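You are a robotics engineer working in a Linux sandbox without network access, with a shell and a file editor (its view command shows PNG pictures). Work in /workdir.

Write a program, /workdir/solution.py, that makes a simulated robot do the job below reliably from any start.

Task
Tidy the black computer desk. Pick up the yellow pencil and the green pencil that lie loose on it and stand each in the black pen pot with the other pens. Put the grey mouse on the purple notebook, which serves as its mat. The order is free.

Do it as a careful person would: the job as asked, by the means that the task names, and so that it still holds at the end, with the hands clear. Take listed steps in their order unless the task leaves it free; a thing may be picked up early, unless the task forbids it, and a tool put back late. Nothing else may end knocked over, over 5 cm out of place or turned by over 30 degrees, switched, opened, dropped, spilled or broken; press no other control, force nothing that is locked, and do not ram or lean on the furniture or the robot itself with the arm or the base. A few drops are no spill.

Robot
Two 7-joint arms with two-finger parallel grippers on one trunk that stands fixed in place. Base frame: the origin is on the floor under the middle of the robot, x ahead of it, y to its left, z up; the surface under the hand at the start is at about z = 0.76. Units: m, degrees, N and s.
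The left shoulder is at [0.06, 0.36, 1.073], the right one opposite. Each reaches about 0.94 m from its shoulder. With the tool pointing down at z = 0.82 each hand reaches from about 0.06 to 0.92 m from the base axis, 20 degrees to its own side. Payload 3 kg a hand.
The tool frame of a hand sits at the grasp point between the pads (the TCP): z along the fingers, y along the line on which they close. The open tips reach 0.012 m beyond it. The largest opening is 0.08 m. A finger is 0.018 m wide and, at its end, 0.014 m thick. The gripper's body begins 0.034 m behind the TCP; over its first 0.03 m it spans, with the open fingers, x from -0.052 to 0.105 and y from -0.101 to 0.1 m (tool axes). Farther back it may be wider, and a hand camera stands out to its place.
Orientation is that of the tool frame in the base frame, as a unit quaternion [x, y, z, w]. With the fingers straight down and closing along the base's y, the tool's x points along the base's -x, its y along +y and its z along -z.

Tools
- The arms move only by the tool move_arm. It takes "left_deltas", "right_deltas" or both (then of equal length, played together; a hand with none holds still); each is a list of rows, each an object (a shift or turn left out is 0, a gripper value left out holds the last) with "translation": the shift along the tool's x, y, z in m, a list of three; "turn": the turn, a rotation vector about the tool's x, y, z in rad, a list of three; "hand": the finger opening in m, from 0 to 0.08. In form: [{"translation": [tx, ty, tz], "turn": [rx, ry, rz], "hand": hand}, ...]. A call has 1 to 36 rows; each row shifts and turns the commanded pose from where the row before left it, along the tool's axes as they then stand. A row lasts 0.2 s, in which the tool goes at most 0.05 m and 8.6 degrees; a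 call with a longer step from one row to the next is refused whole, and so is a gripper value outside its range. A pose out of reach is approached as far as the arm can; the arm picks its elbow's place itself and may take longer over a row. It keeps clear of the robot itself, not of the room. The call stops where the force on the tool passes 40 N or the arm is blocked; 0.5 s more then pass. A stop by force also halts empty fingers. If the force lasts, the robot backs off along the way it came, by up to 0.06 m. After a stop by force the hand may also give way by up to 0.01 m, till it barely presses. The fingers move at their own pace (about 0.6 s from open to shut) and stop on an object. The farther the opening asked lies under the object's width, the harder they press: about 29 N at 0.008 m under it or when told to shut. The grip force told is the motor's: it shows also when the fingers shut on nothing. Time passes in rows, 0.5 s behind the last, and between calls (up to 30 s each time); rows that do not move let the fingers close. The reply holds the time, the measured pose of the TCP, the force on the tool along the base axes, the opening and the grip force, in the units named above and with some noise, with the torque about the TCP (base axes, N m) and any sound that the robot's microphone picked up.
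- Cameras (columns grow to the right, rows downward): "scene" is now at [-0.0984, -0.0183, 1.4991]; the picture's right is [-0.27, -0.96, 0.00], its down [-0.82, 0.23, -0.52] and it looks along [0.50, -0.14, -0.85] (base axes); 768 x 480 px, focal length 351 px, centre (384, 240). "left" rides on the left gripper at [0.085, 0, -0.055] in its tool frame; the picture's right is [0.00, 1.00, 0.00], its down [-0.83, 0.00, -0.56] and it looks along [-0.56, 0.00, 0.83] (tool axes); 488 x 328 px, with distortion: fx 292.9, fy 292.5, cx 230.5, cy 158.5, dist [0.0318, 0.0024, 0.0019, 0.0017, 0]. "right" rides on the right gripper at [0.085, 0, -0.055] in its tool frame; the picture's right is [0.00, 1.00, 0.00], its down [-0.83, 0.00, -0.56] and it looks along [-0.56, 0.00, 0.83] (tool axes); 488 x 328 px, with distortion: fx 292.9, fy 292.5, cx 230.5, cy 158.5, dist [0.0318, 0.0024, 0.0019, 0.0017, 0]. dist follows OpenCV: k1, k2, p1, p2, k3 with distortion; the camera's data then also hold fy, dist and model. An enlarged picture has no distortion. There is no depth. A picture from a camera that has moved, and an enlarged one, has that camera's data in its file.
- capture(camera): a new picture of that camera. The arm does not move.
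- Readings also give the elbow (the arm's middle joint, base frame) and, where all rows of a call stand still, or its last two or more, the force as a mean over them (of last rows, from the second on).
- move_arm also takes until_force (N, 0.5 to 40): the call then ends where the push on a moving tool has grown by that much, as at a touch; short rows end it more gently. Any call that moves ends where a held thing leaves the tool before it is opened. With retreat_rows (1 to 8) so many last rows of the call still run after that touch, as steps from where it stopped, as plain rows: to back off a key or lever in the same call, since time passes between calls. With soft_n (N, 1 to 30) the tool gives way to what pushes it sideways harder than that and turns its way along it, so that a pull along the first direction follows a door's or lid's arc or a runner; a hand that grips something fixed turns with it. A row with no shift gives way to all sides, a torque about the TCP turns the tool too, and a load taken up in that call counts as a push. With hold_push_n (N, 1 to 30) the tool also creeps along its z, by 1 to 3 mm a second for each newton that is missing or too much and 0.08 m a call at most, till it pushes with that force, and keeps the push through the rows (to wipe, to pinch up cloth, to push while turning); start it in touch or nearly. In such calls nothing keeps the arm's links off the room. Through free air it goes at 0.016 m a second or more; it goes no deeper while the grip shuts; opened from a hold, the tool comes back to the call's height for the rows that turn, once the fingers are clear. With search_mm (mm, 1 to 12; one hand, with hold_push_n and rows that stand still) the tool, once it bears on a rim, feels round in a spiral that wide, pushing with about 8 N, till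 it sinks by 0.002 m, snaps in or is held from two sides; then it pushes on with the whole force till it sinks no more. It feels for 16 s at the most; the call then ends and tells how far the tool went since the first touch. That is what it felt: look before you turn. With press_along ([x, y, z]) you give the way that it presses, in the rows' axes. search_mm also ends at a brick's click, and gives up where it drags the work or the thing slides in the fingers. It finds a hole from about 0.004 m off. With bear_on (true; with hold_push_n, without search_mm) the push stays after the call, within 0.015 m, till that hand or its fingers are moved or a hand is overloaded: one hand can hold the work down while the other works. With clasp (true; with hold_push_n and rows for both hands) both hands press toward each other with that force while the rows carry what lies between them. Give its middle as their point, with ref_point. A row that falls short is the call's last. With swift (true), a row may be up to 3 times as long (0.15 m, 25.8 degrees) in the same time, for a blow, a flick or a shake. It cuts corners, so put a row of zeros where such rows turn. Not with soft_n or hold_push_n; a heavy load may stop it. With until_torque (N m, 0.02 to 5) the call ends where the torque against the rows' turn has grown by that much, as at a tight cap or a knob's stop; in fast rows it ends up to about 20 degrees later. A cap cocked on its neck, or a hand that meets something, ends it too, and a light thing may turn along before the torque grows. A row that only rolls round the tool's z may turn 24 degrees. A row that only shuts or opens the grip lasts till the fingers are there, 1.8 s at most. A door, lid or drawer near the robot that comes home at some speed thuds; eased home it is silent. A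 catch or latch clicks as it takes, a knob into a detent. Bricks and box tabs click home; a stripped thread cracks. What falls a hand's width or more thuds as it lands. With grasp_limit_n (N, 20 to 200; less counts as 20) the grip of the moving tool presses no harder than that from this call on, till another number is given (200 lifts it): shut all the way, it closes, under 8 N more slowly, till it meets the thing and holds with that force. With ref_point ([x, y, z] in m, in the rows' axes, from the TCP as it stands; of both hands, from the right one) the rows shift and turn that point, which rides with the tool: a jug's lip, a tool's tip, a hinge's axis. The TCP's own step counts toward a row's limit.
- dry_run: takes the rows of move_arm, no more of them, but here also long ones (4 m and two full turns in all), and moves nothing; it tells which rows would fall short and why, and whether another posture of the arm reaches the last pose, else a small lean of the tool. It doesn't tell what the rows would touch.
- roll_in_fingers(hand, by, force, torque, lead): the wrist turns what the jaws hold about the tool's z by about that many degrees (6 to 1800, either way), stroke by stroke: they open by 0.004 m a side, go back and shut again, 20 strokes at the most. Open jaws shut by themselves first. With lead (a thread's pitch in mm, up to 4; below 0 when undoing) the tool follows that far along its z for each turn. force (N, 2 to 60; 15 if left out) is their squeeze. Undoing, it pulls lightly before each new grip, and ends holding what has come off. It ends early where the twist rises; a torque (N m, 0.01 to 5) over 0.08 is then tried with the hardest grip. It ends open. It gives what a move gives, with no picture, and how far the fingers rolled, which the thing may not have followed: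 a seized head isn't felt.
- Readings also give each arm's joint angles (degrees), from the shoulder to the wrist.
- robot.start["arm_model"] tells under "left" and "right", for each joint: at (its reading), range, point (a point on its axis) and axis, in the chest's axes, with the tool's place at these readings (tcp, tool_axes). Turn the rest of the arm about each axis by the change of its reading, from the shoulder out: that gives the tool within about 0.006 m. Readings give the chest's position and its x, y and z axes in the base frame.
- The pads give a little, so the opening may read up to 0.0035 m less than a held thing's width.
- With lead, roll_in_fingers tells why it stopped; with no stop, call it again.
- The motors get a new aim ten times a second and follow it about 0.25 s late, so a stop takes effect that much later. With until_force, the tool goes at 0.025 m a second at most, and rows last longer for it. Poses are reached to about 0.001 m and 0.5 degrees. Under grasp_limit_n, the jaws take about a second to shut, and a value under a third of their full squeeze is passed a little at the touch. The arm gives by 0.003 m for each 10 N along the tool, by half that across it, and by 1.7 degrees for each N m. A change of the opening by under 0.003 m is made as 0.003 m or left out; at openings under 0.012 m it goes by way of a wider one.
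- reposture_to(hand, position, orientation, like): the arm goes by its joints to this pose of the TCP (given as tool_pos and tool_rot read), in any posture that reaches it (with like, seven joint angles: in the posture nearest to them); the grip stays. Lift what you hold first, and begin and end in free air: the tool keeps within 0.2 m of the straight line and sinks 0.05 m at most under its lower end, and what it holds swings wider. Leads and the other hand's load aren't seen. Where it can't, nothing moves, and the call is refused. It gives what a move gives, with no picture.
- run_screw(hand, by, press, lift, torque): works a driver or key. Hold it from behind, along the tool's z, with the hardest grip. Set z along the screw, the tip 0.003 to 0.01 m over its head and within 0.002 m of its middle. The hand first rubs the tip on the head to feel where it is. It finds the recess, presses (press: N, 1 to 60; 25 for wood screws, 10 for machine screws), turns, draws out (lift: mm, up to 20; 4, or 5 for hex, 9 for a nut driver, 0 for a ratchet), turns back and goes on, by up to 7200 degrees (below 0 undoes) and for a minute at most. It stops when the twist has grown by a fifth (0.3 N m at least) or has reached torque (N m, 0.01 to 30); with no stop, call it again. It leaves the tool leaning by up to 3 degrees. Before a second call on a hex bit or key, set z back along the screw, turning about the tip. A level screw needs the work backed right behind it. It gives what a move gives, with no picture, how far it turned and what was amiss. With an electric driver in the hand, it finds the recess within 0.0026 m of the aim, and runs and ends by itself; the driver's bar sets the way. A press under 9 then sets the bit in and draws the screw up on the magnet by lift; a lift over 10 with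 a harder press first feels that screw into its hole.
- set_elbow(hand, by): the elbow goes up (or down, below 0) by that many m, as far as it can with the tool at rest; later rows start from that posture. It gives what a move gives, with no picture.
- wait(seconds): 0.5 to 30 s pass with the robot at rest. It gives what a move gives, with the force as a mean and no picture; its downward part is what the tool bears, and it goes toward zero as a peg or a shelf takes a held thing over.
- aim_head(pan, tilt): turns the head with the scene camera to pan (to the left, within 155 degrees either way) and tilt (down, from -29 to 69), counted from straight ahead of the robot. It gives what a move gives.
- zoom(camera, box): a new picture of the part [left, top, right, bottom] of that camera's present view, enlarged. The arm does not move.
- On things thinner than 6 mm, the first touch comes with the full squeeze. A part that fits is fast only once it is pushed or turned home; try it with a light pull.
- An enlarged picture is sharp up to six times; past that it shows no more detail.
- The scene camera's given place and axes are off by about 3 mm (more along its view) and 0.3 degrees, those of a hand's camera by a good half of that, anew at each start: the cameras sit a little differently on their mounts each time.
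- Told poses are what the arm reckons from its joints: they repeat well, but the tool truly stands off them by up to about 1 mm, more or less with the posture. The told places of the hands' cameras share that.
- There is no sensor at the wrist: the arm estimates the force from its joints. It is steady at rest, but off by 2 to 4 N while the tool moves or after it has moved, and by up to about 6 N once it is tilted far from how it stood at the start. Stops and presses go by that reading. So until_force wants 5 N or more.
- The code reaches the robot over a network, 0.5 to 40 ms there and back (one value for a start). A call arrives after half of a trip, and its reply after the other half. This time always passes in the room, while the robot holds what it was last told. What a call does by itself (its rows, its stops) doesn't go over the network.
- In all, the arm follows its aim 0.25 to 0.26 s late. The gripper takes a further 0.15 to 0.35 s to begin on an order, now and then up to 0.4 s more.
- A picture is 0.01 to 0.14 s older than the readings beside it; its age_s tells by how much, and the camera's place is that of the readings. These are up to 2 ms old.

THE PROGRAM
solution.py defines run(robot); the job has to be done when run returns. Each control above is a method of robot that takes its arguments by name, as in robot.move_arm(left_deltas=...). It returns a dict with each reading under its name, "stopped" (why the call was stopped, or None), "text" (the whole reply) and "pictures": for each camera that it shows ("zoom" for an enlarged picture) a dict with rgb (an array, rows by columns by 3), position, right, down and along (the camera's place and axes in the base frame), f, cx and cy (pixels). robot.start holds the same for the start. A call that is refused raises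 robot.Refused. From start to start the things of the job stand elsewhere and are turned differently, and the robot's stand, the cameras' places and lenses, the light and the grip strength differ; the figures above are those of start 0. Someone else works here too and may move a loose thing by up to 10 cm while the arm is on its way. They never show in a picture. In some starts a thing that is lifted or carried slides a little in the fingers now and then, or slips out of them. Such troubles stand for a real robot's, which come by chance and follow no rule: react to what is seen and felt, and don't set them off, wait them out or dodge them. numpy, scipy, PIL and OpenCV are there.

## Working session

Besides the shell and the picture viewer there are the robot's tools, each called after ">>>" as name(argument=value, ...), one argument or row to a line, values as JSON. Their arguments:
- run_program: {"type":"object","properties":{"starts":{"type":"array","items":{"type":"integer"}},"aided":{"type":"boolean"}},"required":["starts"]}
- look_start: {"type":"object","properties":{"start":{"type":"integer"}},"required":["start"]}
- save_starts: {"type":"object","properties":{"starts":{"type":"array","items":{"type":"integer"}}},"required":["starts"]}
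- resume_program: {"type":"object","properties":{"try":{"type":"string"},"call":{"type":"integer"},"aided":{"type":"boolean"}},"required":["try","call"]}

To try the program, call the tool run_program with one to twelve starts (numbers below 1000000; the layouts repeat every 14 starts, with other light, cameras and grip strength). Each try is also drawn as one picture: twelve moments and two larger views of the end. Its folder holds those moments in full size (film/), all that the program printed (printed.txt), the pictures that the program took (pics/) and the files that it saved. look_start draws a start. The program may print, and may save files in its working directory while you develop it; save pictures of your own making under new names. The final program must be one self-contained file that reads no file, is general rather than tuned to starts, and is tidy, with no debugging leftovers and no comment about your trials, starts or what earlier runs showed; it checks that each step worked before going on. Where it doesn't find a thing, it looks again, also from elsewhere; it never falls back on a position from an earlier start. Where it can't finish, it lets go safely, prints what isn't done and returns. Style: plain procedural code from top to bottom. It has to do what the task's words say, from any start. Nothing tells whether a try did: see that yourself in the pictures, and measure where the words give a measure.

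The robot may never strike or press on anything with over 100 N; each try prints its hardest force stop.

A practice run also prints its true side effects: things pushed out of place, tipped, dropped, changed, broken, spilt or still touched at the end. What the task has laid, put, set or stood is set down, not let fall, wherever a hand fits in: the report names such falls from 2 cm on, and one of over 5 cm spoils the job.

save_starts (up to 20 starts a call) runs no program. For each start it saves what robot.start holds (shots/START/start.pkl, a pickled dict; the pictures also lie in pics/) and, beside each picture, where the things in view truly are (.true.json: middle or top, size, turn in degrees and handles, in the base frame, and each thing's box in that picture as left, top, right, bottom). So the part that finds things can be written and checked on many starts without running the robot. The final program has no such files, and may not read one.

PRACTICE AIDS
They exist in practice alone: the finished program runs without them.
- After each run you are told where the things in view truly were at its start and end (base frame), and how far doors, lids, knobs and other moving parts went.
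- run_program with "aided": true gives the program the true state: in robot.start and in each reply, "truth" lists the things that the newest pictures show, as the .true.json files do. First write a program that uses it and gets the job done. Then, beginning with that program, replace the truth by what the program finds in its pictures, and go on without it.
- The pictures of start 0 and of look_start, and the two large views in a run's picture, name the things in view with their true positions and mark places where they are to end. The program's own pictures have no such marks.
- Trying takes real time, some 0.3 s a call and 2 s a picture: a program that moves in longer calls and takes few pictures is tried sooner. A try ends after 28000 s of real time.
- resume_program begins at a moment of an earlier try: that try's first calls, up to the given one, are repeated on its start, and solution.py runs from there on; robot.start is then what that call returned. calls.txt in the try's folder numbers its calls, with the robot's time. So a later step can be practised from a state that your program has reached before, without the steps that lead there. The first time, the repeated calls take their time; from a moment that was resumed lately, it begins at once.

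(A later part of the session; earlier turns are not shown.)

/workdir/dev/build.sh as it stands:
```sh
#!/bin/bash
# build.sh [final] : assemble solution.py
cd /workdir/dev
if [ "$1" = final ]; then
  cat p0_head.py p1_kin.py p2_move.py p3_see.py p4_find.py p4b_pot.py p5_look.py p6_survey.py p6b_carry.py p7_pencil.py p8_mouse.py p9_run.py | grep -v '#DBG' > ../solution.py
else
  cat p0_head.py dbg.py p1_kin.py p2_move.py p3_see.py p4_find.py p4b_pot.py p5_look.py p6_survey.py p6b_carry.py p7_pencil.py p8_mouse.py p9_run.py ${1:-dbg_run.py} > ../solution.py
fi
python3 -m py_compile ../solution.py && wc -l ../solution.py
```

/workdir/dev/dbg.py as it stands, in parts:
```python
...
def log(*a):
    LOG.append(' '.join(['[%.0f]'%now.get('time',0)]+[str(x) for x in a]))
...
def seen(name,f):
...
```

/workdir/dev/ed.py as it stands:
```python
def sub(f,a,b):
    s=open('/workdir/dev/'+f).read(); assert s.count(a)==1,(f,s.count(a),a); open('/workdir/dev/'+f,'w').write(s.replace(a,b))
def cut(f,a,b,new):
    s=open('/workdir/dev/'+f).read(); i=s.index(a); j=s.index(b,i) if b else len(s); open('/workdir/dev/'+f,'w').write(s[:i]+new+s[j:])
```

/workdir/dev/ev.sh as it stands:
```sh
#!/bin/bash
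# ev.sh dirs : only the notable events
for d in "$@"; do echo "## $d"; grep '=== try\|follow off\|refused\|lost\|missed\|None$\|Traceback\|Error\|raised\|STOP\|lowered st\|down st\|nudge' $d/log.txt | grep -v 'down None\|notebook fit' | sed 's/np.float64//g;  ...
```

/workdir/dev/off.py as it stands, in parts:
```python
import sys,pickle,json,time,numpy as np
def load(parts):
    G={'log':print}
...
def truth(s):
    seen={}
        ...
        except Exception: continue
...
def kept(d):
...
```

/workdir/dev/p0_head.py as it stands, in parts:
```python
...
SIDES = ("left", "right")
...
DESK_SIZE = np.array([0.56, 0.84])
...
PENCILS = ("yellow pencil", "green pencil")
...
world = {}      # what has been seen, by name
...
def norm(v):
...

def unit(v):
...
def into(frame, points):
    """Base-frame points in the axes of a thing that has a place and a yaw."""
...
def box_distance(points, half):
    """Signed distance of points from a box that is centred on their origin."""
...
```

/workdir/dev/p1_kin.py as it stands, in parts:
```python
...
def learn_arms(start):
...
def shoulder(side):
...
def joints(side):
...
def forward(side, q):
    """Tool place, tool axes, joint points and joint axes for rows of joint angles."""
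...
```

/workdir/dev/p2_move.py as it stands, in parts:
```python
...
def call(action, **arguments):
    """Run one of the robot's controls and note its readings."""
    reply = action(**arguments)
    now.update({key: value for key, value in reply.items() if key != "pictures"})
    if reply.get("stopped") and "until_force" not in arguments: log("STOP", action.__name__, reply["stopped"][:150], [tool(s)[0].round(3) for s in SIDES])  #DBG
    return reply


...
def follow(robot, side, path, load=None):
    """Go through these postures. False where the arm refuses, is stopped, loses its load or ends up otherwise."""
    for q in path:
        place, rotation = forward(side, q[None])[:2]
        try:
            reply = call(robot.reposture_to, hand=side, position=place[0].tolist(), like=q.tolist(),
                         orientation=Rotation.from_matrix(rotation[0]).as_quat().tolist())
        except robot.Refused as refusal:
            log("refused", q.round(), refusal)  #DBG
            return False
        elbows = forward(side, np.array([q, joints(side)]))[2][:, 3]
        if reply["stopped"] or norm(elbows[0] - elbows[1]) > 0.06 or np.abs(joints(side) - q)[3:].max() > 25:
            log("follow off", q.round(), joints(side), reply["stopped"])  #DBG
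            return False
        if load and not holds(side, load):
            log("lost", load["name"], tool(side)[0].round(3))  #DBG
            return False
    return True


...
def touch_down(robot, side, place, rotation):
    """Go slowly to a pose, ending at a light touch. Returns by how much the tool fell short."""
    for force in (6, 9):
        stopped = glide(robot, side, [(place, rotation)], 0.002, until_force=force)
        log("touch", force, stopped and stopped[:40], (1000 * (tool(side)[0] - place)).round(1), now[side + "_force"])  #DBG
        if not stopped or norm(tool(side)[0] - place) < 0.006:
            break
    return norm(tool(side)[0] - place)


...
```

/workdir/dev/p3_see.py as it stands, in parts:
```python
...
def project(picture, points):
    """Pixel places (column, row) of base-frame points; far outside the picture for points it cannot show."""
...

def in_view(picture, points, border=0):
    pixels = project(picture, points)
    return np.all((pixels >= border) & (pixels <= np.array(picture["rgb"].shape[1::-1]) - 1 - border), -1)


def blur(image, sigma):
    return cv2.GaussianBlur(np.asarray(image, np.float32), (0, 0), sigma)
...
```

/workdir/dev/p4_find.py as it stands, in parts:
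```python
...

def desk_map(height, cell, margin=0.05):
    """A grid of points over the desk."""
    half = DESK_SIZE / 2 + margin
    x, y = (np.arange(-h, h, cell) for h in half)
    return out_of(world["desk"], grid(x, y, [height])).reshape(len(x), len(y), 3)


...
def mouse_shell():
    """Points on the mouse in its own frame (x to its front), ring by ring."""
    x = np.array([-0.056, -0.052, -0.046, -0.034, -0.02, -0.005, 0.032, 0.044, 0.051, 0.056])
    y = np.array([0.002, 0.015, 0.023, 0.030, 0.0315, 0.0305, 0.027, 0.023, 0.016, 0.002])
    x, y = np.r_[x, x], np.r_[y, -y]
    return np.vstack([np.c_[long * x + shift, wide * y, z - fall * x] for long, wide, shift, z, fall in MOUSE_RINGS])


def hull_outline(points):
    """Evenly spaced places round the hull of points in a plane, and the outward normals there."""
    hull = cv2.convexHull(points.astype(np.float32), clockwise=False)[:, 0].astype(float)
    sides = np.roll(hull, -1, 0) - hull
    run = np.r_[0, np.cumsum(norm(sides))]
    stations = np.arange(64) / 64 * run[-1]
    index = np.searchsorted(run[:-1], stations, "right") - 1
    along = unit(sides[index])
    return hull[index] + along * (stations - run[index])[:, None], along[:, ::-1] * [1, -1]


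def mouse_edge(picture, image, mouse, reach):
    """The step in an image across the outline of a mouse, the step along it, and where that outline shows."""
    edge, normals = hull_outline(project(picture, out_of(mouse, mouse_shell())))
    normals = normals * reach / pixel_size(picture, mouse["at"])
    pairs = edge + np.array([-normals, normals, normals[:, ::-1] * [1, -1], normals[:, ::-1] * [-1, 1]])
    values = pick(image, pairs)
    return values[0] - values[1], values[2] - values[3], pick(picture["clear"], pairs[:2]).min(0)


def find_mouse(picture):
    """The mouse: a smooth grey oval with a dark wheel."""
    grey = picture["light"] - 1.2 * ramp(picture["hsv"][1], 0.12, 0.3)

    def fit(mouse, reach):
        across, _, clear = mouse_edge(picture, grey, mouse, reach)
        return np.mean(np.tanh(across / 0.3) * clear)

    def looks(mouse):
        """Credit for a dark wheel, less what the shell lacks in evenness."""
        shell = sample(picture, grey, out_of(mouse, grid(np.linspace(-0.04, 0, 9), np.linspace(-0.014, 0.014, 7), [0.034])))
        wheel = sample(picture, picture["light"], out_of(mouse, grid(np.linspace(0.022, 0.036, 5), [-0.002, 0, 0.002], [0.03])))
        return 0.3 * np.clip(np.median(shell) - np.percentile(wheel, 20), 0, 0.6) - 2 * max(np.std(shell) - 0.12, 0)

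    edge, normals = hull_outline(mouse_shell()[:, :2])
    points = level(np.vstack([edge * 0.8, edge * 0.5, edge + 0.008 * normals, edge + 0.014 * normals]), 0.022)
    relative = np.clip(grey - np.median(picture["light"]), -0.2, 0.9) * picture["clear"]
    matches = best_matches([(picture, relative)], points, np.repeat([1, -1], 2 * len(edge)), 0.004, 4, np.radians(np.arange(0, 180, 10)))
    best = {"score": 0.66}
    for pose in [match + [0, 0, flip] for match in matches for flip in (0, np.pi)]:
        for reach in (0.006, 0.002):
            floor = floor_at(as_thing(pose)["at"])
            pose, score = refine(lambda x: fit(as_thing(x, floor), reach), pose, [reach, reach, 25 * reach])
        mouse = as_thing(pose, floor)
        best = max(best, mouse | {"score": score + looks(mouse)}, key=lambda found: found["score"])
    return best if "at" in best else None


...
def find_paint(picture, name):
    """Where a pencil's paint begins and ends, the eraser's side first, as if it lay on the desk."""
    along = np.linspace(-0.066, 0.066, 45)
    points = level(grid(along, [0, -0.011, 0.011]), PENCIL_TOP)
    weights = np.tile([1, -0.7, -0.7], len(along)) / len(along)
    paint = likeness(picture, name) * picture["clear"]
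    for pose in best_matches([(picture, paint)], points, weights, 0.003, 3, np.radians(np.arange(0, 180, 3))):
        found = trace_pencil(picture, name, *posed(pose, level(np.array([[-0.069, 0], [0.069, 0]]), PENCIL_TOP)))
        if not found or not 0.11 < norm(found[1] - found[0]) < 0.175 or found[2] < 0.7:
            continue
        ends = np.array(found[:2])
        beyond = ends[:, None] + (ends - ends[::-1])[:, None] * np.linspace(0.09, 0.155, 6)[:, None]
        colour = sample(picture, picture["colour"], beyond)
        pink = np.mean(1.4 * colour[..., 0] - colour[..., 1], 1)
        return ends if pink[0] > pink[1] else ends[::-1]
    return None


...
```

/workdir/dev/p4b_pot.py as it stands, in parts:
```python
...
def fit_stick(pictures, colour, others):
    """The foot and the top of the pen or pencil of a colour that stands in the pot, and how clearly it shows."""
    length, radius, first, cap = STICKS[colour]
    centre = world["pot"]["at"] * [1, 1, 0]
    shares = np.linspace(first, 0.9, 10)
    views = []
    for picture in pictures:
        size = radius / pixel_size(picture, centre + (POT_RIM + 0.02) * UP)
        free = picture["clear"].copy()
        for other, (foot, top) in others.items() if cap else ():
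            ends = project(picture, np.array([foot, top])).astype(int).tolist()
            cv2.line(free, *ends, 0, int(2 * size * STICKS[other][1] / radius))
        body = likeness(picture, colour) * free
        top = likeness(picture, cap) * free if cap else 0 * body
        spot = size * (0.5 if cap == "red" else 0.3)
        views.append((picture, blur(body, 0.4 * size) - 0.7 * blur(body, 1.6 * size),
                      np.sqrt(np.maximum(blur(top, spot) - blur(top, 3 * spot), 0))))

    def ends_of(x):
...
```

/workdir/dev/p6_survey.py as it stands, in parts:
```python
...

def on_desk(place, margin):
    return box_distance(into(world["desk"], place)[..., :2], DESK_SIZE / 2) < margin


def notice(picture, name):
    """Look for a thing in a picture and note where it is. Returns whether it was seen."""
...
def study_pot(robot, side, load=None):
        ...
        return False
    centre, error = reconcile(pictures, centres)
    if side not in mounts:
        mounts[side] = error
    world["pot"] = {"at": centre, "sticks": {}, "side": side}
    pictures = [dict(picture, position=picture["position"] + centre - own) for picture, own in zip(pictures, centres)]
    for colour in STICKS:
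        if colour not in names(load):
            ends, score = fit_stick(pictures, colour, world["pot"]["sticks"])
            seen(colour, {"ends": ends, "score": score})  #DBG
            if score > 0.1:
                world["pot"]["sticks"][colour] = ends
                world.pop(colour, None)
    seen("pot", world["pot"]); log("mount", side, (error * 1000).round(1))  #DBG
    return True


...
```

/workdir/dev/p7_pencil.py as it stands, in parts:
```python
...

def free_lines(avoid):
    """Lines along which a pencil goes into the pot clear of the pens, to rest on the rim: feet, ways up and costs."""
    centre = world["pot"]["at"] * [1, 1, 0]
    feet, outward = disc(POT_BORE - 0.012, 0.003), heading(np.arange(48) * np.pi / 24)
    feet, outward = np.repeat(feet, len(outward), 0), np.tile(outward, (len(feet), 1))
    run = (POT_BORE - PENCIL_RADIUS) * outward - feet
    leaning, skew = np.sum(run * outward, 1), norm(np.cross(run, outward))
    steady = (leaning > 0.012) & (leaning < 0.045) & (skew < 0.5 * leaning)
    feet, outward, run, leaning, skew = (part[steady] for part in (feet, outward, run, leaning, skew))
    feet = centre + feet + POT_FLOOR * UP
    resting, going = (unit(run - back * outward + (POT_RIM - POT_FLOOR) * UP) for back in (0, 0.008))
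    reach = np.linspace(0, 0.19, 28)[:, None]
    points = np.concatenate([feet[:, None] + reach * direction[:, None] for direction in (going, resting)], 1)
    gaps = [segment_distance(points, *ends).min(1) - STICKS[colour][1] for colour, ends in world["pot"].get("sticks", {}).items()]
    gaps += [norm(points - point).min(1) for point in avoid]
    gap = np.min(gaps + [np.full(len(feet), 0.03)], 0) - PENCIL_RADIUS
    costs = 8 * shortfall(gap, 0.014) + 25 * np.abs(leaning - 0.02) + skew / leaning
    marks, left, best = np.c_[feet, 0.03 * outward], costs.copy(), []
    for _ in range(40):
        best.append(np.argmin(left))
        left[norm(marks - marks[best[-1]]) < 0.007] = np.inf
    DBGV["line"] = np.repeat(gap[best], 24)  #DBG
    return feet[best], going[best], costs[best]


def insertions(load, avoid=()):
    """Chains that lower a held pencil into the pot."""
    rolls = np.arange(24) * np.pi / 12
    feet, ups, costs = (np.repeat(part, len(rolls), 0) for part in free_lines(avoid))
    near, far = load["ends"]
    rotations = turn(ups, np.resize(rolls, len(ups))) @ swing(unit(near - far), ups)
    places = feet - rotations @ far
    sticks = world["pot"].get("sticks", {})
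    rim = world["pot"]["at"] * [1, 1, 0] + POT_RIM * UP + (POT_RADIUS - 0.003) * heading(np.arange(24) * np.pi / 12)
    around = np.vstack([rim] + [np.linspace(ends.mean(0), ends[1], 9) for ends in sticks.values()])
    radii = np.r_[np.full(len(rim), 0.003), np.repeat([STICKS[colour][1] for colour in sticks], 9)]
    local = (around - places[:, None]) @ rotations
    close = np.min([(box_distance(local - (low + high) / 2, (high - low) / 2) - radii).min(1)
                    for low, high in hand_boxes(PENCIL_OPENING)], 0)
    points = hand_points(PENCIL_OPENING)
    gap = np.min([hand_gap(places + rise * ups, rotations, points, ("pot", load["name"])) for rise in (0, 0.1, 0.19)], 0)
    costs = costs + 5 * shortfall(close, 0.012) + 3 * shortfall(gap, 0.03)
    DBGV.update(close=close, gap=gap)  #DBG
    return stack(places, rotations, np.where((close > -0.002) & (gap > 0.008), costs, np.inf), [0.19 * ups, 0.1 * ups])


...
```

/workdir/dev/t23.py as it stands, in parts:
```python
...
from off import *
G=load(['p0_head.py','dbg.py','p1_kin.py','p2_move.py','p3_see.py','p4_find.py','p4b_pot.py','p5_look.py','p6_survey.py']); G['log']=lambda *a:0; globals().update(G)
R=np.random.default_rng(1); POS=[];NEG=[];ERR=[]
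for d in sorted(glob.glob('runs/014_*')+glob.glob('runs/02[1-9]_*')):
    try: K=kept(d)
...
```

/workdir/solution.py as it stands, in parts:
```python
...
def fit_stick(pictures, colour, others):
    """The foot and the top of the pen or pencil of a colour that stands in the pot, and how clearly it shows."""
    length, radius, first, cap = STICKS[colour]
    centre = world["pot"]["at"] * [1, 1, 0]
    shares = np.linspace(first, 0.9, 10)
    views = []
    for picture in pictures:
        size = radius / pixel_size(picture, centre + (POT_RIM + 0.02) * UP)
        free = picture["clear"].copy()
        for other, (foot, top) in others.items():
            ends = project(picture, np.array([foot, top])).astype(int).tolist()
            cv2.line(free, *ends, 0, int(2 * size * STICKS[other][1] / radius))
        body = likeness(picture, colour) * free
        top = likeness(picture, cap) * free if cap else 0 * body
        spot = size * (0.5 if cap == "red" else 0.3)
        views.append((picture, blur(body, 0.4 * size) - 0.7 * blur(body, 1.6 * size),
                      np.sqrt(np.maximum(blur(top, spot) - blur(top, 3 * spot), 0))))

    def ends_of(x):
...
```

```bash
cd /workdir/dev; python3 - <<'E'
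from ed import *
sub('p4b_pot.py',"""        for other, (foot, top) in others.items() if cap else ():
""","""        for other, (foot, top) in others.items():
""")
sub('p6_survey.py',"""fit_stick(pictures, colour, world["pot"]["sticks"])""","""fit_stick(pictures, colour, {} if colour in PENCILS else world["pot"]["sticks"])""")
sub('p4b_pot.py','''"""The foot and the top of the pen or pencil of a colour that stands in the pot, and how clearly it shows."""''','''"""The foot and the top of the pen or pencil of a colour in the pot, and how clearly it shows apart from the others."""''')
sub('p4_find.py','best = {"score": 0.66}','best = {"score": 0.75}')
sub('p4_find.py',"""        if not found or not 0.11 < norm(found[1] - found[0]) < 0.175 or found[2] < 0.7:
            continue
""","""        if not found or not 0.11 < norm(found[1] - found[0]) < 0.175 or found[2] < 0.7:
            continue
        if not on_desk((found[0] + found[1]) / 2, 0.01):
            continue
""")
sub('p6_survey.py','''def on_desk(place, margin):
    return box_distance(into(world["desk"], place)[..., :2], DESK_SIZE / 2) < margin


''','')
sub('p4_find.py','''def desk_map(''','''def on_desk(place, margin):
    return box_distance(into(world["desk"], place)[..., :2], DESK_SIZE / 2) < margin


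def desk_map(''')
sub('p2_move.py',"""        elbows = forward(side, np.array([q, joints(side)]))[2][:, 3]
""","""        if reply["stopped"]:
            call(robot.wait, seconds=1.5)
        elbows = forward(side, np.array([q, joints(side)]))[2][:, 3]
""")
sub('p2_move.py',"""    if reply.get("stopped") and "until_force" not in arguments: log(""","""    if reply.get("stopped") and ("until_force" not in arguments or "40" in reply["stopped"]): log(""")
sub('p2_move.py',"stopped and stopped[:40]","stopped and stopped[:130]")
E
cd ..; sed -i "s/glob.glob('runs\/014_\*')+glob.glob('runs\/02\[1-9\]_\*')/glob.glob('runs\/02[1-9]_*')/" dev/t23.py; python3 dev/t23.py far 2>&1 | tail -12 | cut -c1-400
```

```text
off runs/028_start47 59 0.28 [ 5. -1.] 2
48 [(0.3499999940395355, '028_start54', 44), (0.4099999964237213, '026_start32', 50), (0.41999998688697815, '023_start19', 58), (0.4300000071525574, '026_start32', 45), (0.4300000071525574, '026_start32', 54), (0.4399999976158142, '026_start32', 48), (0.44999998807907104, '023_start19', 51), (0.44999998807907104, '023_start19', 53)] 0.63
[(0.3100000023841858, 0.02, '021_start5', 38), (0.3100000023841858, 0.053, '028_start44', 44), (0.33000001311302185, 0.027, '021_start5', 79), (0.33000001311302185, 0.07, '028_start43', 59), (0.3400000035762787, 0.023, '028_start42', 43), (0.3700000047683716, 0.065, '021_start1', 54), (0.4099999964237213, 0.022, '028_start42', 43), (0.41999998688697815, 0.022, '021_start10', 42)] 0.16
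85 [ 0.31 -0.29 -0.72  1.15] [1.6  1.53 0.63 0.04] 1.0268295407295227
```

```bash
cd /workdir; cat > dev/t33.py <<'E'
from off import *
G=load(['p0_head.py','dbg.py','p1_kin.py']); globals().update(G)
st=pickle.load(open('shots/13/start.pkl','rb')); learn_arms(st)
print({k:st[k] for k in st if k.startswith(('chest','head'))}); print([shoulder(s).round(3) for s in SIDES])
K=kept('runs/023_start13'); seen={}
for k in K:
    for t in k['truth'] or []: seen.setdefault((t['name'],t.get('id')),t)
for t in seen.values(): print(t['name'],t['centre'],t['yaw'],[round(norm(t['centre']-shoulder(s)),3) for s in SIDES])
print(K[-1]['world']['desk'])
E
python3 dev/t33.py
```

```text
{'chest position': [0.0, -0.0, 1.073], 'chest axes': [[1.0, 0.0, 0.0], [0.0, 1.0, 0.0], [0.0, 0.0, 1.0]], 'head pan, tilt': [81.4, 39.0]}
[array([0.06 , 0.36 , 1.073]), array([ 0.06 , -0.36 ,  1.073])]
pencil [0.157, 1.222, 0.764] 135.0 [np.float64(0.921), np.float64(1.615)]
notebook [-0.007, 0.834, 0.766] 118.0 [np.float64(0.569), np.float64(1.235)]
pen pot [-0.016, 1.063, 0.809] 45.0 [np.float64(0.755), np.float64(1.449)]
computer mouse [-0.058, 1.342, 0.779] 154.0 [np.float64(1.032), np.float64(1.731)]
pen [0.012, 1.057, 0.835] 164.0 [np.float64(0.738), np.float64(1.438)]
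marker pen [-0.029, 1.053, 0.831] 151.0 [np.float64(0.739), np.float64(1.436)]
keyboard [0.118, 1.112, 0.773] 135.0 [np.float64(0.812), np.float64(1.503)]
{'at': array([1.50465137e-04, 1.01383359e+00, 7.60000000e-01]), 'yaw': np.float64(-2.362255989651422)}
```

View /workdir/runs/023_start13/film.png

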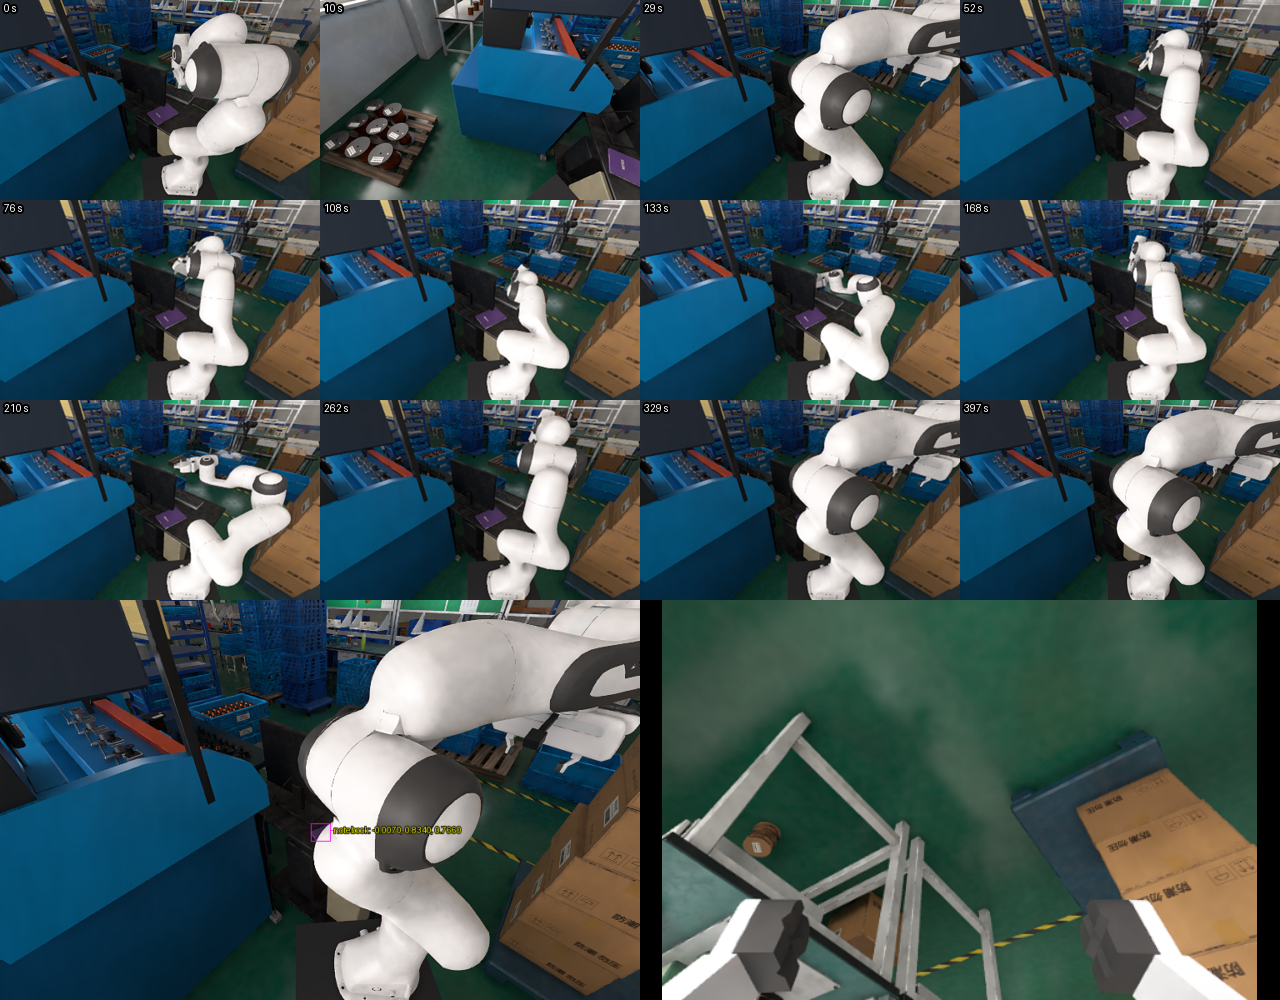

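```bash
cd /workdir; dev/build.sh; python3 -m pyflakes solution.py 2>&1 | head; cat > dev/unused.py <<'E'
import re,ast,sys,builtins
s=open('/workdir/solution.py').read(); t=ast.parse(s)
top=[n.name for n in t.body if isinstance(n,ast.FunctionDef)]+[x.id for n in t.body if isinstance(n,ast.Assign) for tg in n.targets for x in ast.walk(tg) if isinstance(x,ast.Name)]
loads=[n.id for n in ast.walk(t) if isinstance(n,ast.Name) and isinstance(n.ctx,ast.Load)]
print('unused',[n for n in top if n not in loads])
for f in t.body:
    if isinstance(f,ast.FunctionDef):
        st={n.id for n in ast.walk(f) if isinstance(n,ast.Name) and isinstance(n.ctx,ast.Store)}|{a.arg for g in ast.walk(f) if isinstance(g,(ast.FunctionDef,ast.Lambda)) for a in g.args.args+[x for x in (g.args.vararg,g.args.kwarg) if x]}|{g.name for g in ast.walk(f) if isinstance(g,ast.FunctionDef) and g is not f}|{g.name for g in ast.walk(f) if isinstance(g,ast.ExceptHandler) and g.name}
        ld={n.id for n in ast.walk(f) if isinstance(n,ast.Name) and isinstance(n.ctx,ast.Load)}
        a=st-ld-{'_'}; b=ld-st-set(top)-set(dir(builtins))-{'np','cv2','ndimage','optimize','Rotation','pickle','time','traceback'}; c=st&set(top)
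        if a or b or c: print(f.name,'unused',a,'undefined',b,'shadows',c)
E
python3 dev/unused.py
```

```text
1911 ../solution.py
python3.13: No module named pyflakes
unused ['in_view']
find_notebook unused set() undefined {'guess'} shadows set()
mouse_shell unused set() undefined set() shadows {'shift'}
hull_outline unused set() undefined set() shadows {'run'}
free_lines unused set() undefined set() shadows {'run'}
```

```bash
cd /workdir/dev; python3 - <<'E'
from ed import *
a='''def in_view(picture, points, border=0):
    pixels = project(picture, points)
    return np.all((pixels >= border) & (pixels <= np.array(picture["rgb"].shape[1::-1]) - 1 - border), -1)


'''
sub('p3_see.py',a,'')
open('dbg.py','a').write(a)
sub('p4_find.py',"np.c_[long * x + shift, wide * y, z - fall * x] for long, wide, shift, z, fall in","np.c_[long * x + ahead, wide * y, z - fall * x] for long, wide, ahead, z, fall in")
cut('p4_find.py','    run = np.r_[0, np.cumsum','\n\ndef mouse_edge','''    way = np.r_[0, np.cumsum(norm(sides))]
    stations = np.arange(64) / 64 * way[-1]
    index = np.searchsorted(way[:-1], stations, "right") - 1
    along = unit(sides[index])
    return hull[index] + along * (stations - way[index])[:, None], along[:, ::-1] * [1, -1]
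''')
s=open('p7_pencil.py').read(); i=s.index('def free_lines'); j=s.index('def insertions')
import re
s=s[:i]+re.sub(r'\brun\b','span',s[i:j])+s[j:]; open('p7_pencil.py','w').write(s)
E
cd ..; dev/build.sh; python3 dev/unused.py; sed -i 's/W:-110/W:-80/' dev/ev.sh; sed -i "s/grep -v 'down None/grep -v '^.[0-9]\\\\] seen\\\\|follow off.*held thing\\\\|down None/" dev/ev.sh; dev/ev.sh runs/028_start43; python3 dev/t16.py 7 | cut -c1-100
```

```text
1911 ../solution.py
unused ['in_view']
find_notebook unused set() undefined {'guess'} shadows set()
## runs/028_start43

[8] === try yellow [50] STOP call stopped in row 5 (right hand): the held thing left the tool; the [50] missed yellow 0.0
[52] === try yellow [71] seen yellow None [79] raised [0 0]
[162] === try green [218] STOP call l held thing left the tool; the commanded pose is now the measur
[235] === try green
[326] === try mouse [402] STOP call r held thing left the tool; the commanded pose is now the measur
[402] === try mouse
7 r 8s c1.3 2 3 4 5 5 5 5 4 4 4 4 4 4 9 10 12 19 19 | r 9s c1.3 2 4 4 4 4 4 4 4 4 4 4 7 9 11 13 14 1
```

>>> run_program(
  starts=[56,57,58,59,60,61,62,63,64,65,66,68],
  aided=true,
)

```text
start 56: the program ran to its end; ended at 370 s after 281 calls; force stops 0; side effects: none; picture: runs/029_start56/film.png
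truly, at the start (base frame, m): pencil middle [0.339, 0.008, 0.764], turned 87.0 degrees; pen pot middle [0.559, -0.318, 0.809], turned 8.0 degrees; pencil middle [0.575, 0.171, 0.764], turned -78.0 degrees; computer mouse middle [0.406, -0.498, 0.779], turned -103.0 degrees; notebook middle [0.747, 0.091, 0.766], turned -97.0 degrees; pen middle [0.542, -0.296, 0.835], turned -48.0 degrees; pen middle [0.557, -0.298, 0.83], turned -41.0 degrees; marker pen middle [0.545, -0.313, 0.832], turned -114.0 degrees; pen middle [0.549, -0.327, 0.824], turned -22.0 degrees; keyboard middle [0.43, -0.056, 0.773], turned -90.0 degrees
truly, at the end (base frame, m): pencil middle [0.572, -0.31, 0.836], turned -119.0 degrees; pen pot middle [0.559, -0.32, 0.809], turned 8.0 degrees; pencil middle [0.54, -0.317, 0.837], turned 23.0 degrees; computer mouse middle [0.746, 0.09, 0.792], turned -156.0 degrees; notebook middle [0.747, 0.091, 0.766], turned -97.0 degrees
All done.

start 57: the program ran to its end; ended at 345 s after 267 calls; force stops 0; side effects: none; picture: runs/029_start57/film.png
truly, at the start (base frame, m): pencil middle [0.325, -0.084, 0.764], turned -90.0 degrees; pen pot middle [0.56, -0.094, 0.809], turned 180.0 degrees; pencil middle [0.365, 0.263, 0.764], turned 177.0 degrees; computer mouse middle [0.555, -0.41, 0.779], turned 115.0 degrees; notebook middle [0.699, 0.194, 0.766], turned -68.0 degrees; pen middle [0.573, -0.119, 0.835], turned 116.0 degrees; pen middle [0.532, -0.093, 0.835], turned 2.0 degrees; marker pen middle [0.577, -0.096, 0.831], turned -73.0 degrees; pen middle [0.545, -0.07, 0.835], turned -60.0 degrees; keyboard middle [0.43, -0.034, 0.773], turned -90.0 degrees
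truly, at the end (base frame, m): pencil middle [0.537, -0.096, 0.84], turned -20.0 degrees; pen pot middle [0.56, -0.094, 0.809], turned -180.0 degrees; pencil middle [0.537, -0.103, 0.841], turned -21.0 degrees; computer mouse middle [0.674, 0.201, 0.792], turned 112.0 degrees; notebook middle [0.699, 0.194, 0.766], turned -68.0 degrees
All done.

start 58: the program ran to its end; ended at 411 s after 334 calls; force stops 1, the hardest at 40 N; side effects: none; picture: runs/029_start58/film.png
truly, at the start (base frame, m): pencil middle [0.275, -0.127, 0.764], turned -90.0 degrees; pen pot middle [0.529, -0.043, 0.809], turned -17.0 degrees; pencil middle [0.35, 0.273, 0.764], turned 67.0 degrees; computer mouse middle [0.367, -0.388, 0.779], turned -12.0 degrees; notebook middle [0.618, 0.228, 0.766], turned -130.0 degrees; pen middle [0.537, -0.071, 0.835], turned 103.0 degrees; pen middle [0.556, -0.052, 0.835], turned 165.0 degrees; marker pen middle [0.514, -0.036, 0.831], turned 90.0 degrees; pen middle [0.523, -0.016, 0.835], turned -81.0 degrees; keyboard middle [0.38, -0.077, 0.773], turned -90.0 degrees
truly, at the end (base frame, m): pencil middle [0.506, -0.043, 0.838], turned -51.0 degrees; pen pot middle [0.529, -0.043, 0.809], turned -17.0 degrees; pencil middle [0.539, -0.014, 0.849], turned 89.0 degrees; computer mouse middle [0.617, 0.225, 0.792], turned 70.0 degrees; notebook middle [0.618, 0.228, 0.766], turned -130.0 degrees
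All done.

start 59: the program ran to its end; ended at 313 s after 229 calls; force stops 0; side effects: none; picture: runs/029_start59/film.png
truly, at the start (base frame, m): pencil middle [0.372, 0.056, 0.764], turned 83.0 degrees; pen pot middle [0.61, -0.074, 0.809], turned 76.0 degrees; pencil middle [0.544, 0.39, 0.764], turned 5.0 degrees; computer mouse middle [0.458, -0.315, 0.779], turned -164.0 degrees; notebook middle [0.783, 0.289, 0.766], turned -124.0 degrees; pen middle [0.61, -0.083, 0.823], turned 150.0 degrees; pen middle [0.601, -0.076, 0.823], turned 61.0 degrees; marker pen middle [0.627, -0.079, 0.83], turned -155.0 degrees; pen middle [0.608, -0.063, 0.823], turned -16.0 degrees; keyboard middle [0.48, 0.073, 0.773], turned -90.0 degrees
truly, at the end (base frame, m): pencil middle [0.581, -0.067, 0.847], turned -53.0 degrees; pen pot middle [0.61, -0.074, 0.809], turned 76.0 degrees; pencil middle [0.613, -0.043, 0.85], turned 109.0 degrees; computer mouse middle [0.783, 0.289, 0.792], turned -104.0 degrees; notebook middle [0.783, 0.289, 0.766], turned -124.0 degrees
All done.

start 60: the program ran to its end; ended at 448 s after 343 calls; force stops 0; side effects: none; picture: runs/029_start60/film.png
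truly, at the start (base frame, m): pencil middle [0.275, -0.073, 0.764], turned -99.0 degrees; pen pot middle [0.506, -0.109, 0.809], turned 101.0 degrees; pencil middle [0.432, 0.353, 0.764], turned 70.0 degrees; computer mouse middle [0.447, -0.31, 0.779], turned -116.0 degrees; notebook middle [0.59, 0.142, 0.766], turned -16.0 degrees; pen middle [0.484, -0.127, 0.835], turned 37.0 degrees; marker pen middle [0.507, -0.126, 0.831], turned -153.0 degrees; pen middle [0.527, -0.09, 0.835], turned -139.0 degrees; pen middle [0.502, -0.081, 0.835], turned -77.0 degrees
truly, at the end (base frame, m): pencil middle [0.476, -0.098, 0.849], turned 152.0 degrees; pen pot middle [0.506, -0.109, 0.809], turned 101.0 degrees; pencil middle [0.517, -0.13, 0.838], turned 68.0 degrees; computer mouse middle [0.583, 0.187, 0.792], turned -157.0 degrees; notebook middle [0.59, 0.142, 0.766], turned -16.0 degrees
All done.

start 61: the program ran to its end; ended at 320 s after 227 calls; force stops 0; side effects: none; picture: runs/029_start61/film.png
truly, at the start (base frame, m): pencil middle [0.344, -0.479, 0.764], turned 55.0 degrees; pen pot middle [0.462, -0.684, 0.809], turned 135.0 degrees; pencil middle [0.68, -0.416, 0.764], turned -29.0 degrees; notebook middle [0.698, -0.689, 0.766], turned 34.0 degrees; keyboard middle [0.412, -0.549, 0.773], turned -135.0 degrees; pen middle [0.443, -0.663, 0.835], turned -43.0 degrees; pen middle [0.468, -0.656, 0.835], turned -105.0 degrees; pen middle [0.454, -0.711, 0.835], turned 71.0 degrees; marker pen middle [0.472, -0.697, 0.831], turned -118.0 degrees
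truly, at the end (base frame, m): pencil middle [0.433, -0.694, 0.849], turned -142.0 degrees; pen pot middle [0.462, -0.684, 0.809], turned 135.0 degrees; pencil middle [0.457, -0.666, 0.836], turned -41.0 degrees; computer mouse middle [0.691, -0.668, 0.792], turned 176.0 degrees; notebook middle [0.698, -0.689, 0.766], turned 34.0 degrees
All done.

start 62: the program ran to its end; ended at 434 s after 323 calls; force stops 0; side effects: none; picture: runs/029_start62/film.png
truly, at the start (base frame, m): pencil middle [0.325, -0.132, 0.764], turned -90.0 degrees; pen pot middle [0.559, -0.228, 0.809], turned 76.0 degrees; pencil middle [0.509, 0.214, 0.764], turned -137.0 degrees; computer mouse middle [0.561, -0.432, 0.779], turned -150.0 degrees; notebook middle [0.756, 0.2, 0.766], turned -46.0 degrees; pen middle [0.532, -0.235, 0.835], turned 12.0 degrees; marker pen middle [0.553, -0.244, 0.831], turned -177.0 degrees; pen middle [0.586, -0.219, 0.835], turned -164.0 degrees; pen middle [0.567, -0.201, 0.835], turned -102.0 degrees; keyboard middle [0.43, -0.082, 0.773], turned -90.0 degrees
truly, at the end (base frame, m): pencil middle [0.542, -0.224, 0.836], turned 17.0 degrees; pen pot middle [0.559, -0.228, 0.809], turned 76.0 degrees; pencil middle [0.542, -0.202, 0.849], turned -39.0 degrees; computer mouse middle [0.758, 0.197, 0.792], turned -65.0 degrees; notebook middle [0.756, 0.2, 0.766], turned -46.0 degrees
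All done.

start 63: the program ran to its end; ended at 320 s after 237 calls; force stops 0; side effects: none; picture: runs/029_start63/film.png
truly, at the start (base frame, m): pencil middle [0.325, -0.178, 0.764], turned -90.0 degrees; pen pot middle [0.56, -0.188, 0.809], turned -180.0 degrees; pencil middle [0.329, 0.134, 0.764], turned -80.0 degrees; computer mouse middle [0.58, -0.488, 0.779], turned 180.0 degrees; notebook middle [0.65, 0.071, 0.766], turned -100.0 degrees; pen middle [0.532, -0.187, 0.835], turned 1.0 degrees; pen middle [0.573, -0.213, 0.835], turned 116.0 degrees; pen middle [0.545, -0.164, 0.835], turned -61.0 degrees; marker pen middle [0.576, -0.19, 0.831], turned -74.0 degrees; keyboard middle [0.43, -0.128, 0.773], turned -90.0 degrees
truly, at the end (base frame, m): pencil middle [0.544, -0.216, 0.849], turned 46.0 degrees; pen pot middle [0.56, -0.188, 0.809], turned -180.0 degrees; pencil middle [0.536, -0.209, 0.85], turned 38.0 degrees; computer mouse middle [0.649, 0.067, 0.792], turned 61.0 degrees; notebook middle [0.65, 0.071, 0.766], turned -100.0 degrees
All done.

start 64: the program ran to its end; ended at 343 s after 263 calls; force stops 1, the hardest at 43 N; side effects: none; picture: runs/029_start64/film.png
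truly, at the start (base frame, m): pencil middle [0.32, -0.101, 0.764], turned -96.0 degrees; pen pot middle [0.56, -0.186, 0.809], turned -180.0 degrees; pencil middle [0.525, 0.209, 0.764], turned 77.0 degrees; computer mouse middle [0.409, -0.475, 0.779], turned 35.0 degrees; notebook middle [0.691, 0.176, 0.766], turned -164.0 degrees; pen middle [0.573, -0.211, 0.835], turned 116.0 degrees; pen middle [0.532, -0.185, 0.835], turned 1.0 degrees; marker pen middle [0.576, -0.188, 0.831], turned -74.0 degrees; pen middle [0.545, -0.162, 0.835], turned -61.0 degrees; keyboard middle [0.43, -0.126, 0.773], turned -90.0 degrees
truly, at the end (base frame, m): pencil middle [0.538, -0.208, 0.85], turned -147.0 degrees; pen pot middle [0.56, -0.186, 0.809], turned -180.0 degrees; pencil middle [0.554, -0.156, 0.848], turned -47.0 degrees; computer mouse middle [0.69, 0.173, 0.792], turned -104.0 degrees; notebook middle [0.691, 0.176, 0.766], turned -164.0 degrees
All done.

start 65: the program ran to its end; ended at 341 s after 239 calls; force stops 0; side effects: none; picture: runs/029_start65/film.png
truly, at the start (base frame, m): pencil middle [0.361, -0.263, 0.764], turned 90.0 degrees; pen pot middle [0.61, -0.152, 0.809], turned 180.0 degrees; pencil middle [0.641, 0.272, 0.764], turned 163.0 degrees; computer mouse middle [0.61, -0.445, 0.779], turned 133.0 degrees; notebook middle [0.698, 0.042, 0.766], turned 106.0 degrees; pen middle [0.582, -0.151, 0.835], turned 1.0 degrees; pen middle [0.623, -0.177, 0.835], turned 116.0 degrees; pen middle [0.594, -0.128, 0.835], turned -61.0 degrees; marker pen middle [0.626, -0.154, 0.831], turned -74.0 degrees; keyboard middle [0.48, -0.092, 0.773], turned -90.0 degrees
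truly, at the end (base frame, m): pencil middle [0.587, -0.161, 0.842], turned -8.0 degrees; pen pot middle [0.61, -0.152, 0.809], turned 180.0 degrees; pencil middle [0.608, -0.121, 0.848], turned -74.0 degrees; computer mouse middle [0.674, 0.058, 0.792], turned 64.0 degrees; notebook middle [0.698, 0.042, 0.766], turned 106.0 degrees
All done.

start 66: the program ran to its end; ended at 364 s after 268 calls; force stops 0; side effects: none; picture: runs/029_start66/film.png
truly, at the start (base frame, m): pencil middle [0.375, -0.2, 0.764], turned -90.0 degrees; pen pot middle [0.609, -0.28, 0.809], turned -16.0 degrees; pencil middle [0.538, 0.197, 0.764], turned 23.0 degrees; computer mouse middle [0.634, -0.479, 0.779], turned 116.0 degrees; notebook middle [0.812, 0.098, 0.766], turned 90.0 degrees; pen middle [0.617, -0.307, 0.835], turned 104.0 degrees; pen middle [0.603, -0.253, 0.835], turned -80.0 degrees; marker pen middle [0.594, -0.273, 0.831], turned 91.0 degrees; pen middle [0.636, -0.288, 0.835], turned 166.0 degrees; keyboard middle [0.48, -0.15, 0.773], turned -90.0 degrees
truly, at the end (base frame, m): pencil middle [0.597, -0.306, 0.846], turned 38.0 degrees; pen pot middle [0.609, -0.28, 0.809], turned -16.0 degrees; pencil middle [0.61, -0.258, 0.837], turned -44.0 degrees; computer mouse middle [0.811, 0.101, 0.792], turned 151.0 degrees; notebook middle [0.812, 0.098, 0.766], turned 90.0 degrees
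All done.

start 68: the program ran to its end; ended at 479 s after 404 calls; force stops 0; side effects: none; picture: runs/029_start68/film.png
truly, at the start (base frame, m): pencil middle [0.373, -0.062, 0.764], turned -82.0 degrees; pen pot middle [0.663, -0.102, 0.809], turned 160.0 degrees; pencil middle [0.47, 0.237, 0.764], turned 180.0 degrees; computer mouse middle [0.43, -0.532, 0.779], turned 170.0 degrees; notebook middle [0.75, 0.162, 0.766], turned 95.0 degrees; pen middle [0.667, -0.13, 0.835], turned 96.0 degrees; pen middle [0.637, -0.091, 0.835], turned -18.0 degrees; marker pen middle [0.678, -0.11, 0.831], turned -94.0 degrees; pen middle [0.657, -0.074, 0.835], turned -80.0 degrees; keyboard middle [0.48, -0.023, 0.773], turned -90.0 degrees
truly, at the end (base frame, m): pencil middle [0.664, -0.079, 0.838], turned -43.0 degrees; pen pot middle [0.663, -0.102, 0.809], turned 160.0 degrees; pencil middle [0.702, -0.004, 0.764], turned -179.0 degrees; computer mouse middle [0.749, 0.165, 0.792], turned -86.0 degrees; notebook middle [0.75, 0.162, 0.766], turned 95.0 degrees
Not done: the green pencil is not in the pot.
```

```bash
cd /workdir; dev/ev.sh runs/029_*; grep -h "STOP" runs/029_start58/log.txt runs/029_start64/log.txt | cut -c1-300
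```

```text
## runs/029_start56

[7] === try yellow
[127] === try green
[225] === try mouse
## runs/029_start57

[8] === try yellow
[124] === try green
[233] === try mouse
## runs/029_start58

[7] === try yellow
[130] === try green [155] STOP call stopped in row 13 (left hand): the force on the tool passed its
[240] === try green
[332] === try mouse
## runs/029_start59

[8] === try yellow [41] seen yellow None
[127] === try green
[234] === try mouse
## runs/029_start60

[8] === try yellow [73] nudge 54 -0.02
[196] === try green [260] held None
[305] === try mouse
## runs/029_start61

[15] === try yellow
[132] === try green
[229] === try mouse
## runs/029_start62

[7] === try yellow [44] seen yellow None [83] nudge 43 0.74
[177] === try green
[309] === try mouse
## runs/029_start63

[7] === try yellow
[121] === try green [188] lowered stopped in row 35 (right hand): the force on the tool changed by a
[222] === try mouse
## runs/029_start64

[7] === try yellow [44] seen yellow None [50] raised [0 0]
[139] === try green
[256] === try mouse
## runs/029_start65

[9] === try yellow
[108] === try green
[194] === try mouse [248] STOP call r held thing left the tool; the commanded pose is now the measur
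[250] === try mouse
## runs/029_start66

[7] === try yellow
[105] === try green
[219] === try mouse
## runs/029_start68

[8] === try yellow [50] seen yellow None x3
[143] === try green [192] STOP call l held thing left the tool; the commanded pose is now the measur
[215] === try green
[228] === try mouse
[304] === try green [353] nudge None False x2
[364] === try green [390] nudge None False x2
[401] === try green [425] nudge None False x2
[436] === try green [460] nudge None False
[155] STOP call stopped in row 13 (left hand): the force on the tool passed its limit at 40 N (the readings are from after the stop); the commanded pose is now the me [array([0.379, 0.338, 0.774]), array([ 0.386, -0.409,  1.263])]
```

```bash
cd /workdir; grep -v "pic \|ring \|seen \(white\|blue\|red\|black\)\|mount" runs/029_start68/log.txt | sed -n '/=== try green/,$p' | sed 's/np.float64//g' | cut -c1-150 | sed -n 1,90p
```

```text
[143] === try green pencil
[143] path left [((0.3), 0, 2)]
[148] arms green pencil [(11.0, 'left'), (13.9, 'right')]
[150] path left [((1.4), 0, 1)]
[153] seen green pencil [0.47  0.237 0.764] 0 err [0 0 0] yaw 0 tilt 0
[153] lies 0.135 0.0421
[153] path left [((0.2), 0, 1)]
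[158] seen green pencil [0.468 0.239 0.764] 0 err [-2  2  0] yaw -0 tilt 0
[158] grasp 0 0 0.08 0.08 0.08
[162] touch 6 None [-1.  -0.1  1.2] [-1.2, -0.2, 0.3]
[163] shut 0.0066 44.6
[165] inhand green pencil true [68.2 -0.5 21.4] model [69.9  0.  22.1] w 0.0066 tilt 1 z [0.78, 0.788]
[165] held [[-0.0, 0.0, 0.0], [0.0, -1.0, -2.0]]
[165] path left [((24.3), 0, 20), ((22.1), 2, 20), ((21.1), 3, 20), ((25.4), 5, 20)]
[192] STOP call stopped (left hand): the held thing left the tool; the commanded pose is now the measured one [array([0.665, 0.013, 1.043]), array([ 0
[194] follow off [ -18.   33.   41.  102.   65.   57. -107.] [ -17.7   33.    41.8  101.5   64.3   55.9 -106.3] stopped (left hand): the held thing le
[194] path left [((2.5), 0, 5)]
[200] path left [((1.6), 0, 1)]
[202] path left [((3.0), 0, 4)]
[207] path left [((3.1), 0, 7)]
[215] seen yellow pencil [ 0.665 -0.078  0.841] 0.28 err [1 1 3] yaw -175 tilt 108
[215] seen green pencil [ 0.672 -0.119  0.85 ] 0.04 err [  8 -40  12] yaw 159 tilt 108
[215] seen pot [ 0.663 -0.102  0.76 ] 0 err [0 0] yaw -160 tilt 0
[215] === try green pencil
[215] path left [((0.4), 0, 2)]
[220] arms green pencil [(10.7, 'left'), (12.1, 'right')]
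[224] path left [((1.6), 0, 2)]
[228] seen green pencil [ 0.701 -0.004  0.764] 0 err [-1  0  0] yaw 0 tilt 144
[228] lies 0.135 0.0577
[228] arms green pencil []
[228] === try mouse
[228] path left [((0.4), 0, 2)]
[231] mouse plan [(100, 'left', (4.4)), ((5.2), 'right', (2.2))] 4.4 left
[231] path right [((5.1), 0, 9)]
[246] notebook fit 0.9 None
[246] seen notebook [0.749 0.164 0.76 ] 0.9 err [-1  2] yaw 180 tilt 0
[247] path right [((5.0), 0, 9)]
[259] seen mouse [ 0.431 -0.532  0.76 ] 1.15 err [1 0] yaw -0 tilt 0
[259] path right [((5.2), 0, 1)]
[263] mouse there 0.61
[266] down [-0.  0. -1.]
[267] shut 0.0627 44.8
[269] path right [((7.1), 0, 20), ((7.4), 1, 20), ((8.1), 2, 20), ((8.4), 3, 20), ((10.3), 4, 20), ((10.7), 5, 20)]
[294] notebook fit 0.46 0.37
[294] inhand mouse true [8.9 0.2 8.2] model [ 4.7 -0.2 -0.6] w 0.0618 tilt 6 z [0.796, 0.841]
[294] seen notebook [0.749 0.164 0.76 ] 0.9 err [-1  2] yaw 180 tilt 0
[298] touch 6 stopped in row 11 (right hand): the force on the tool changed by as much as was asked; the commanded pose now lies on the row's li [-0.2
[300] touch 9 stopped in row 4 (right hand): the force on the tool changed by as much as was asked; the commanded pose now lies on the row's lin [ 0.1
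[302] path right [((1.5), 0, 1)]
[304] seen mouse [0.749 0.164 0.773] 1.08 err [ 0 -1] yaw -2 tilt 0
[304] notebook fit 0.77 None
[304] seen notebook [0.749 0.163 0.76 ] 0.77 err [-1  1] yaw 180 tilt 0
[304] === try green pencil
[304] path right [((3.8), 0, 9)]
[315] arms green pencil []
[315] path right [((3.8), 0, 6)]
[322] path right [((1.6), 0, 1)]
[324] path right [((3.2), 0, 7)]
[333] path right [((1.9), 0, 2)]
[336] seen yellow pencil [ 0.665 -0.08   0.84 ] 0.23 err [ 1 -1  2] yaw -176 tilt 108
[336] seen green pencil [ 0.663 -0.083  0.836] 0.05 err [-1 -4 -2] yaw 133 tilt 108
[336] seen pot [ 0.664 -0.103  0.76 ] 0 err [ 1 -1] yaw -160 tilt 0
[339] path right [((3.2), 0, 8)]
[348] seen green pencil [ 0.702 -0.005  0.764] 0 err [ 0 -1  0] yaw 0 tilt 144
[348] lies 0.1355 0.0576
[348] arms green pencil []
[348] path right [((1.7), 0, 1)]
[350] seen green pencil [ 0.702 -0.005  0.764] 0 err [ 0 -1  0] yaw 0 tilt 144
[350] lies 0.136 0.0577
[350] arms green pencil []
[350] path right [((1.7), 0, 1)]
[351] seen green pencil [ 0.702 -0.005  0.764] 0 err [ 0 -1  0] yaw 0 tilt 144
[351] lies 0.136 0.0577
[351] arms green pencil []
[353] nudge None False
[354] path right [((1.7), 0, 1)]
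[355] seen green pencil [ 0.702 -0.005  0.764] 0 err [ 0 -1  0] yaw 0 tilt 144
[355] lies 0.136 0.0577
[355] arms green pencil []
[355] path right [((1.7), 0, 1)]
[357] seen green pencil [ 0.702 -0.005  0.764] 0 err [ 0 -1  0] yaw 0 tilt 144
[357] lies 0.136 0.0577
[357] arms green pencil []
[357] path right [((1.7), 0, 1)]
[358] seen green pencil [ 0.702 -0.005  0.764] 0 err [ 0 -1  0] yaw 0 tilt 144
[358] lies 0.136 0.0577
[358] arms green pencil []
[360] nudge None False
[362] path right [((1.7), 0, 1)]
[362] seen green pencil [ 0.702 -0.005  0.764] 0 err [ 0 -1  0] yaw 0 tilt 144
```

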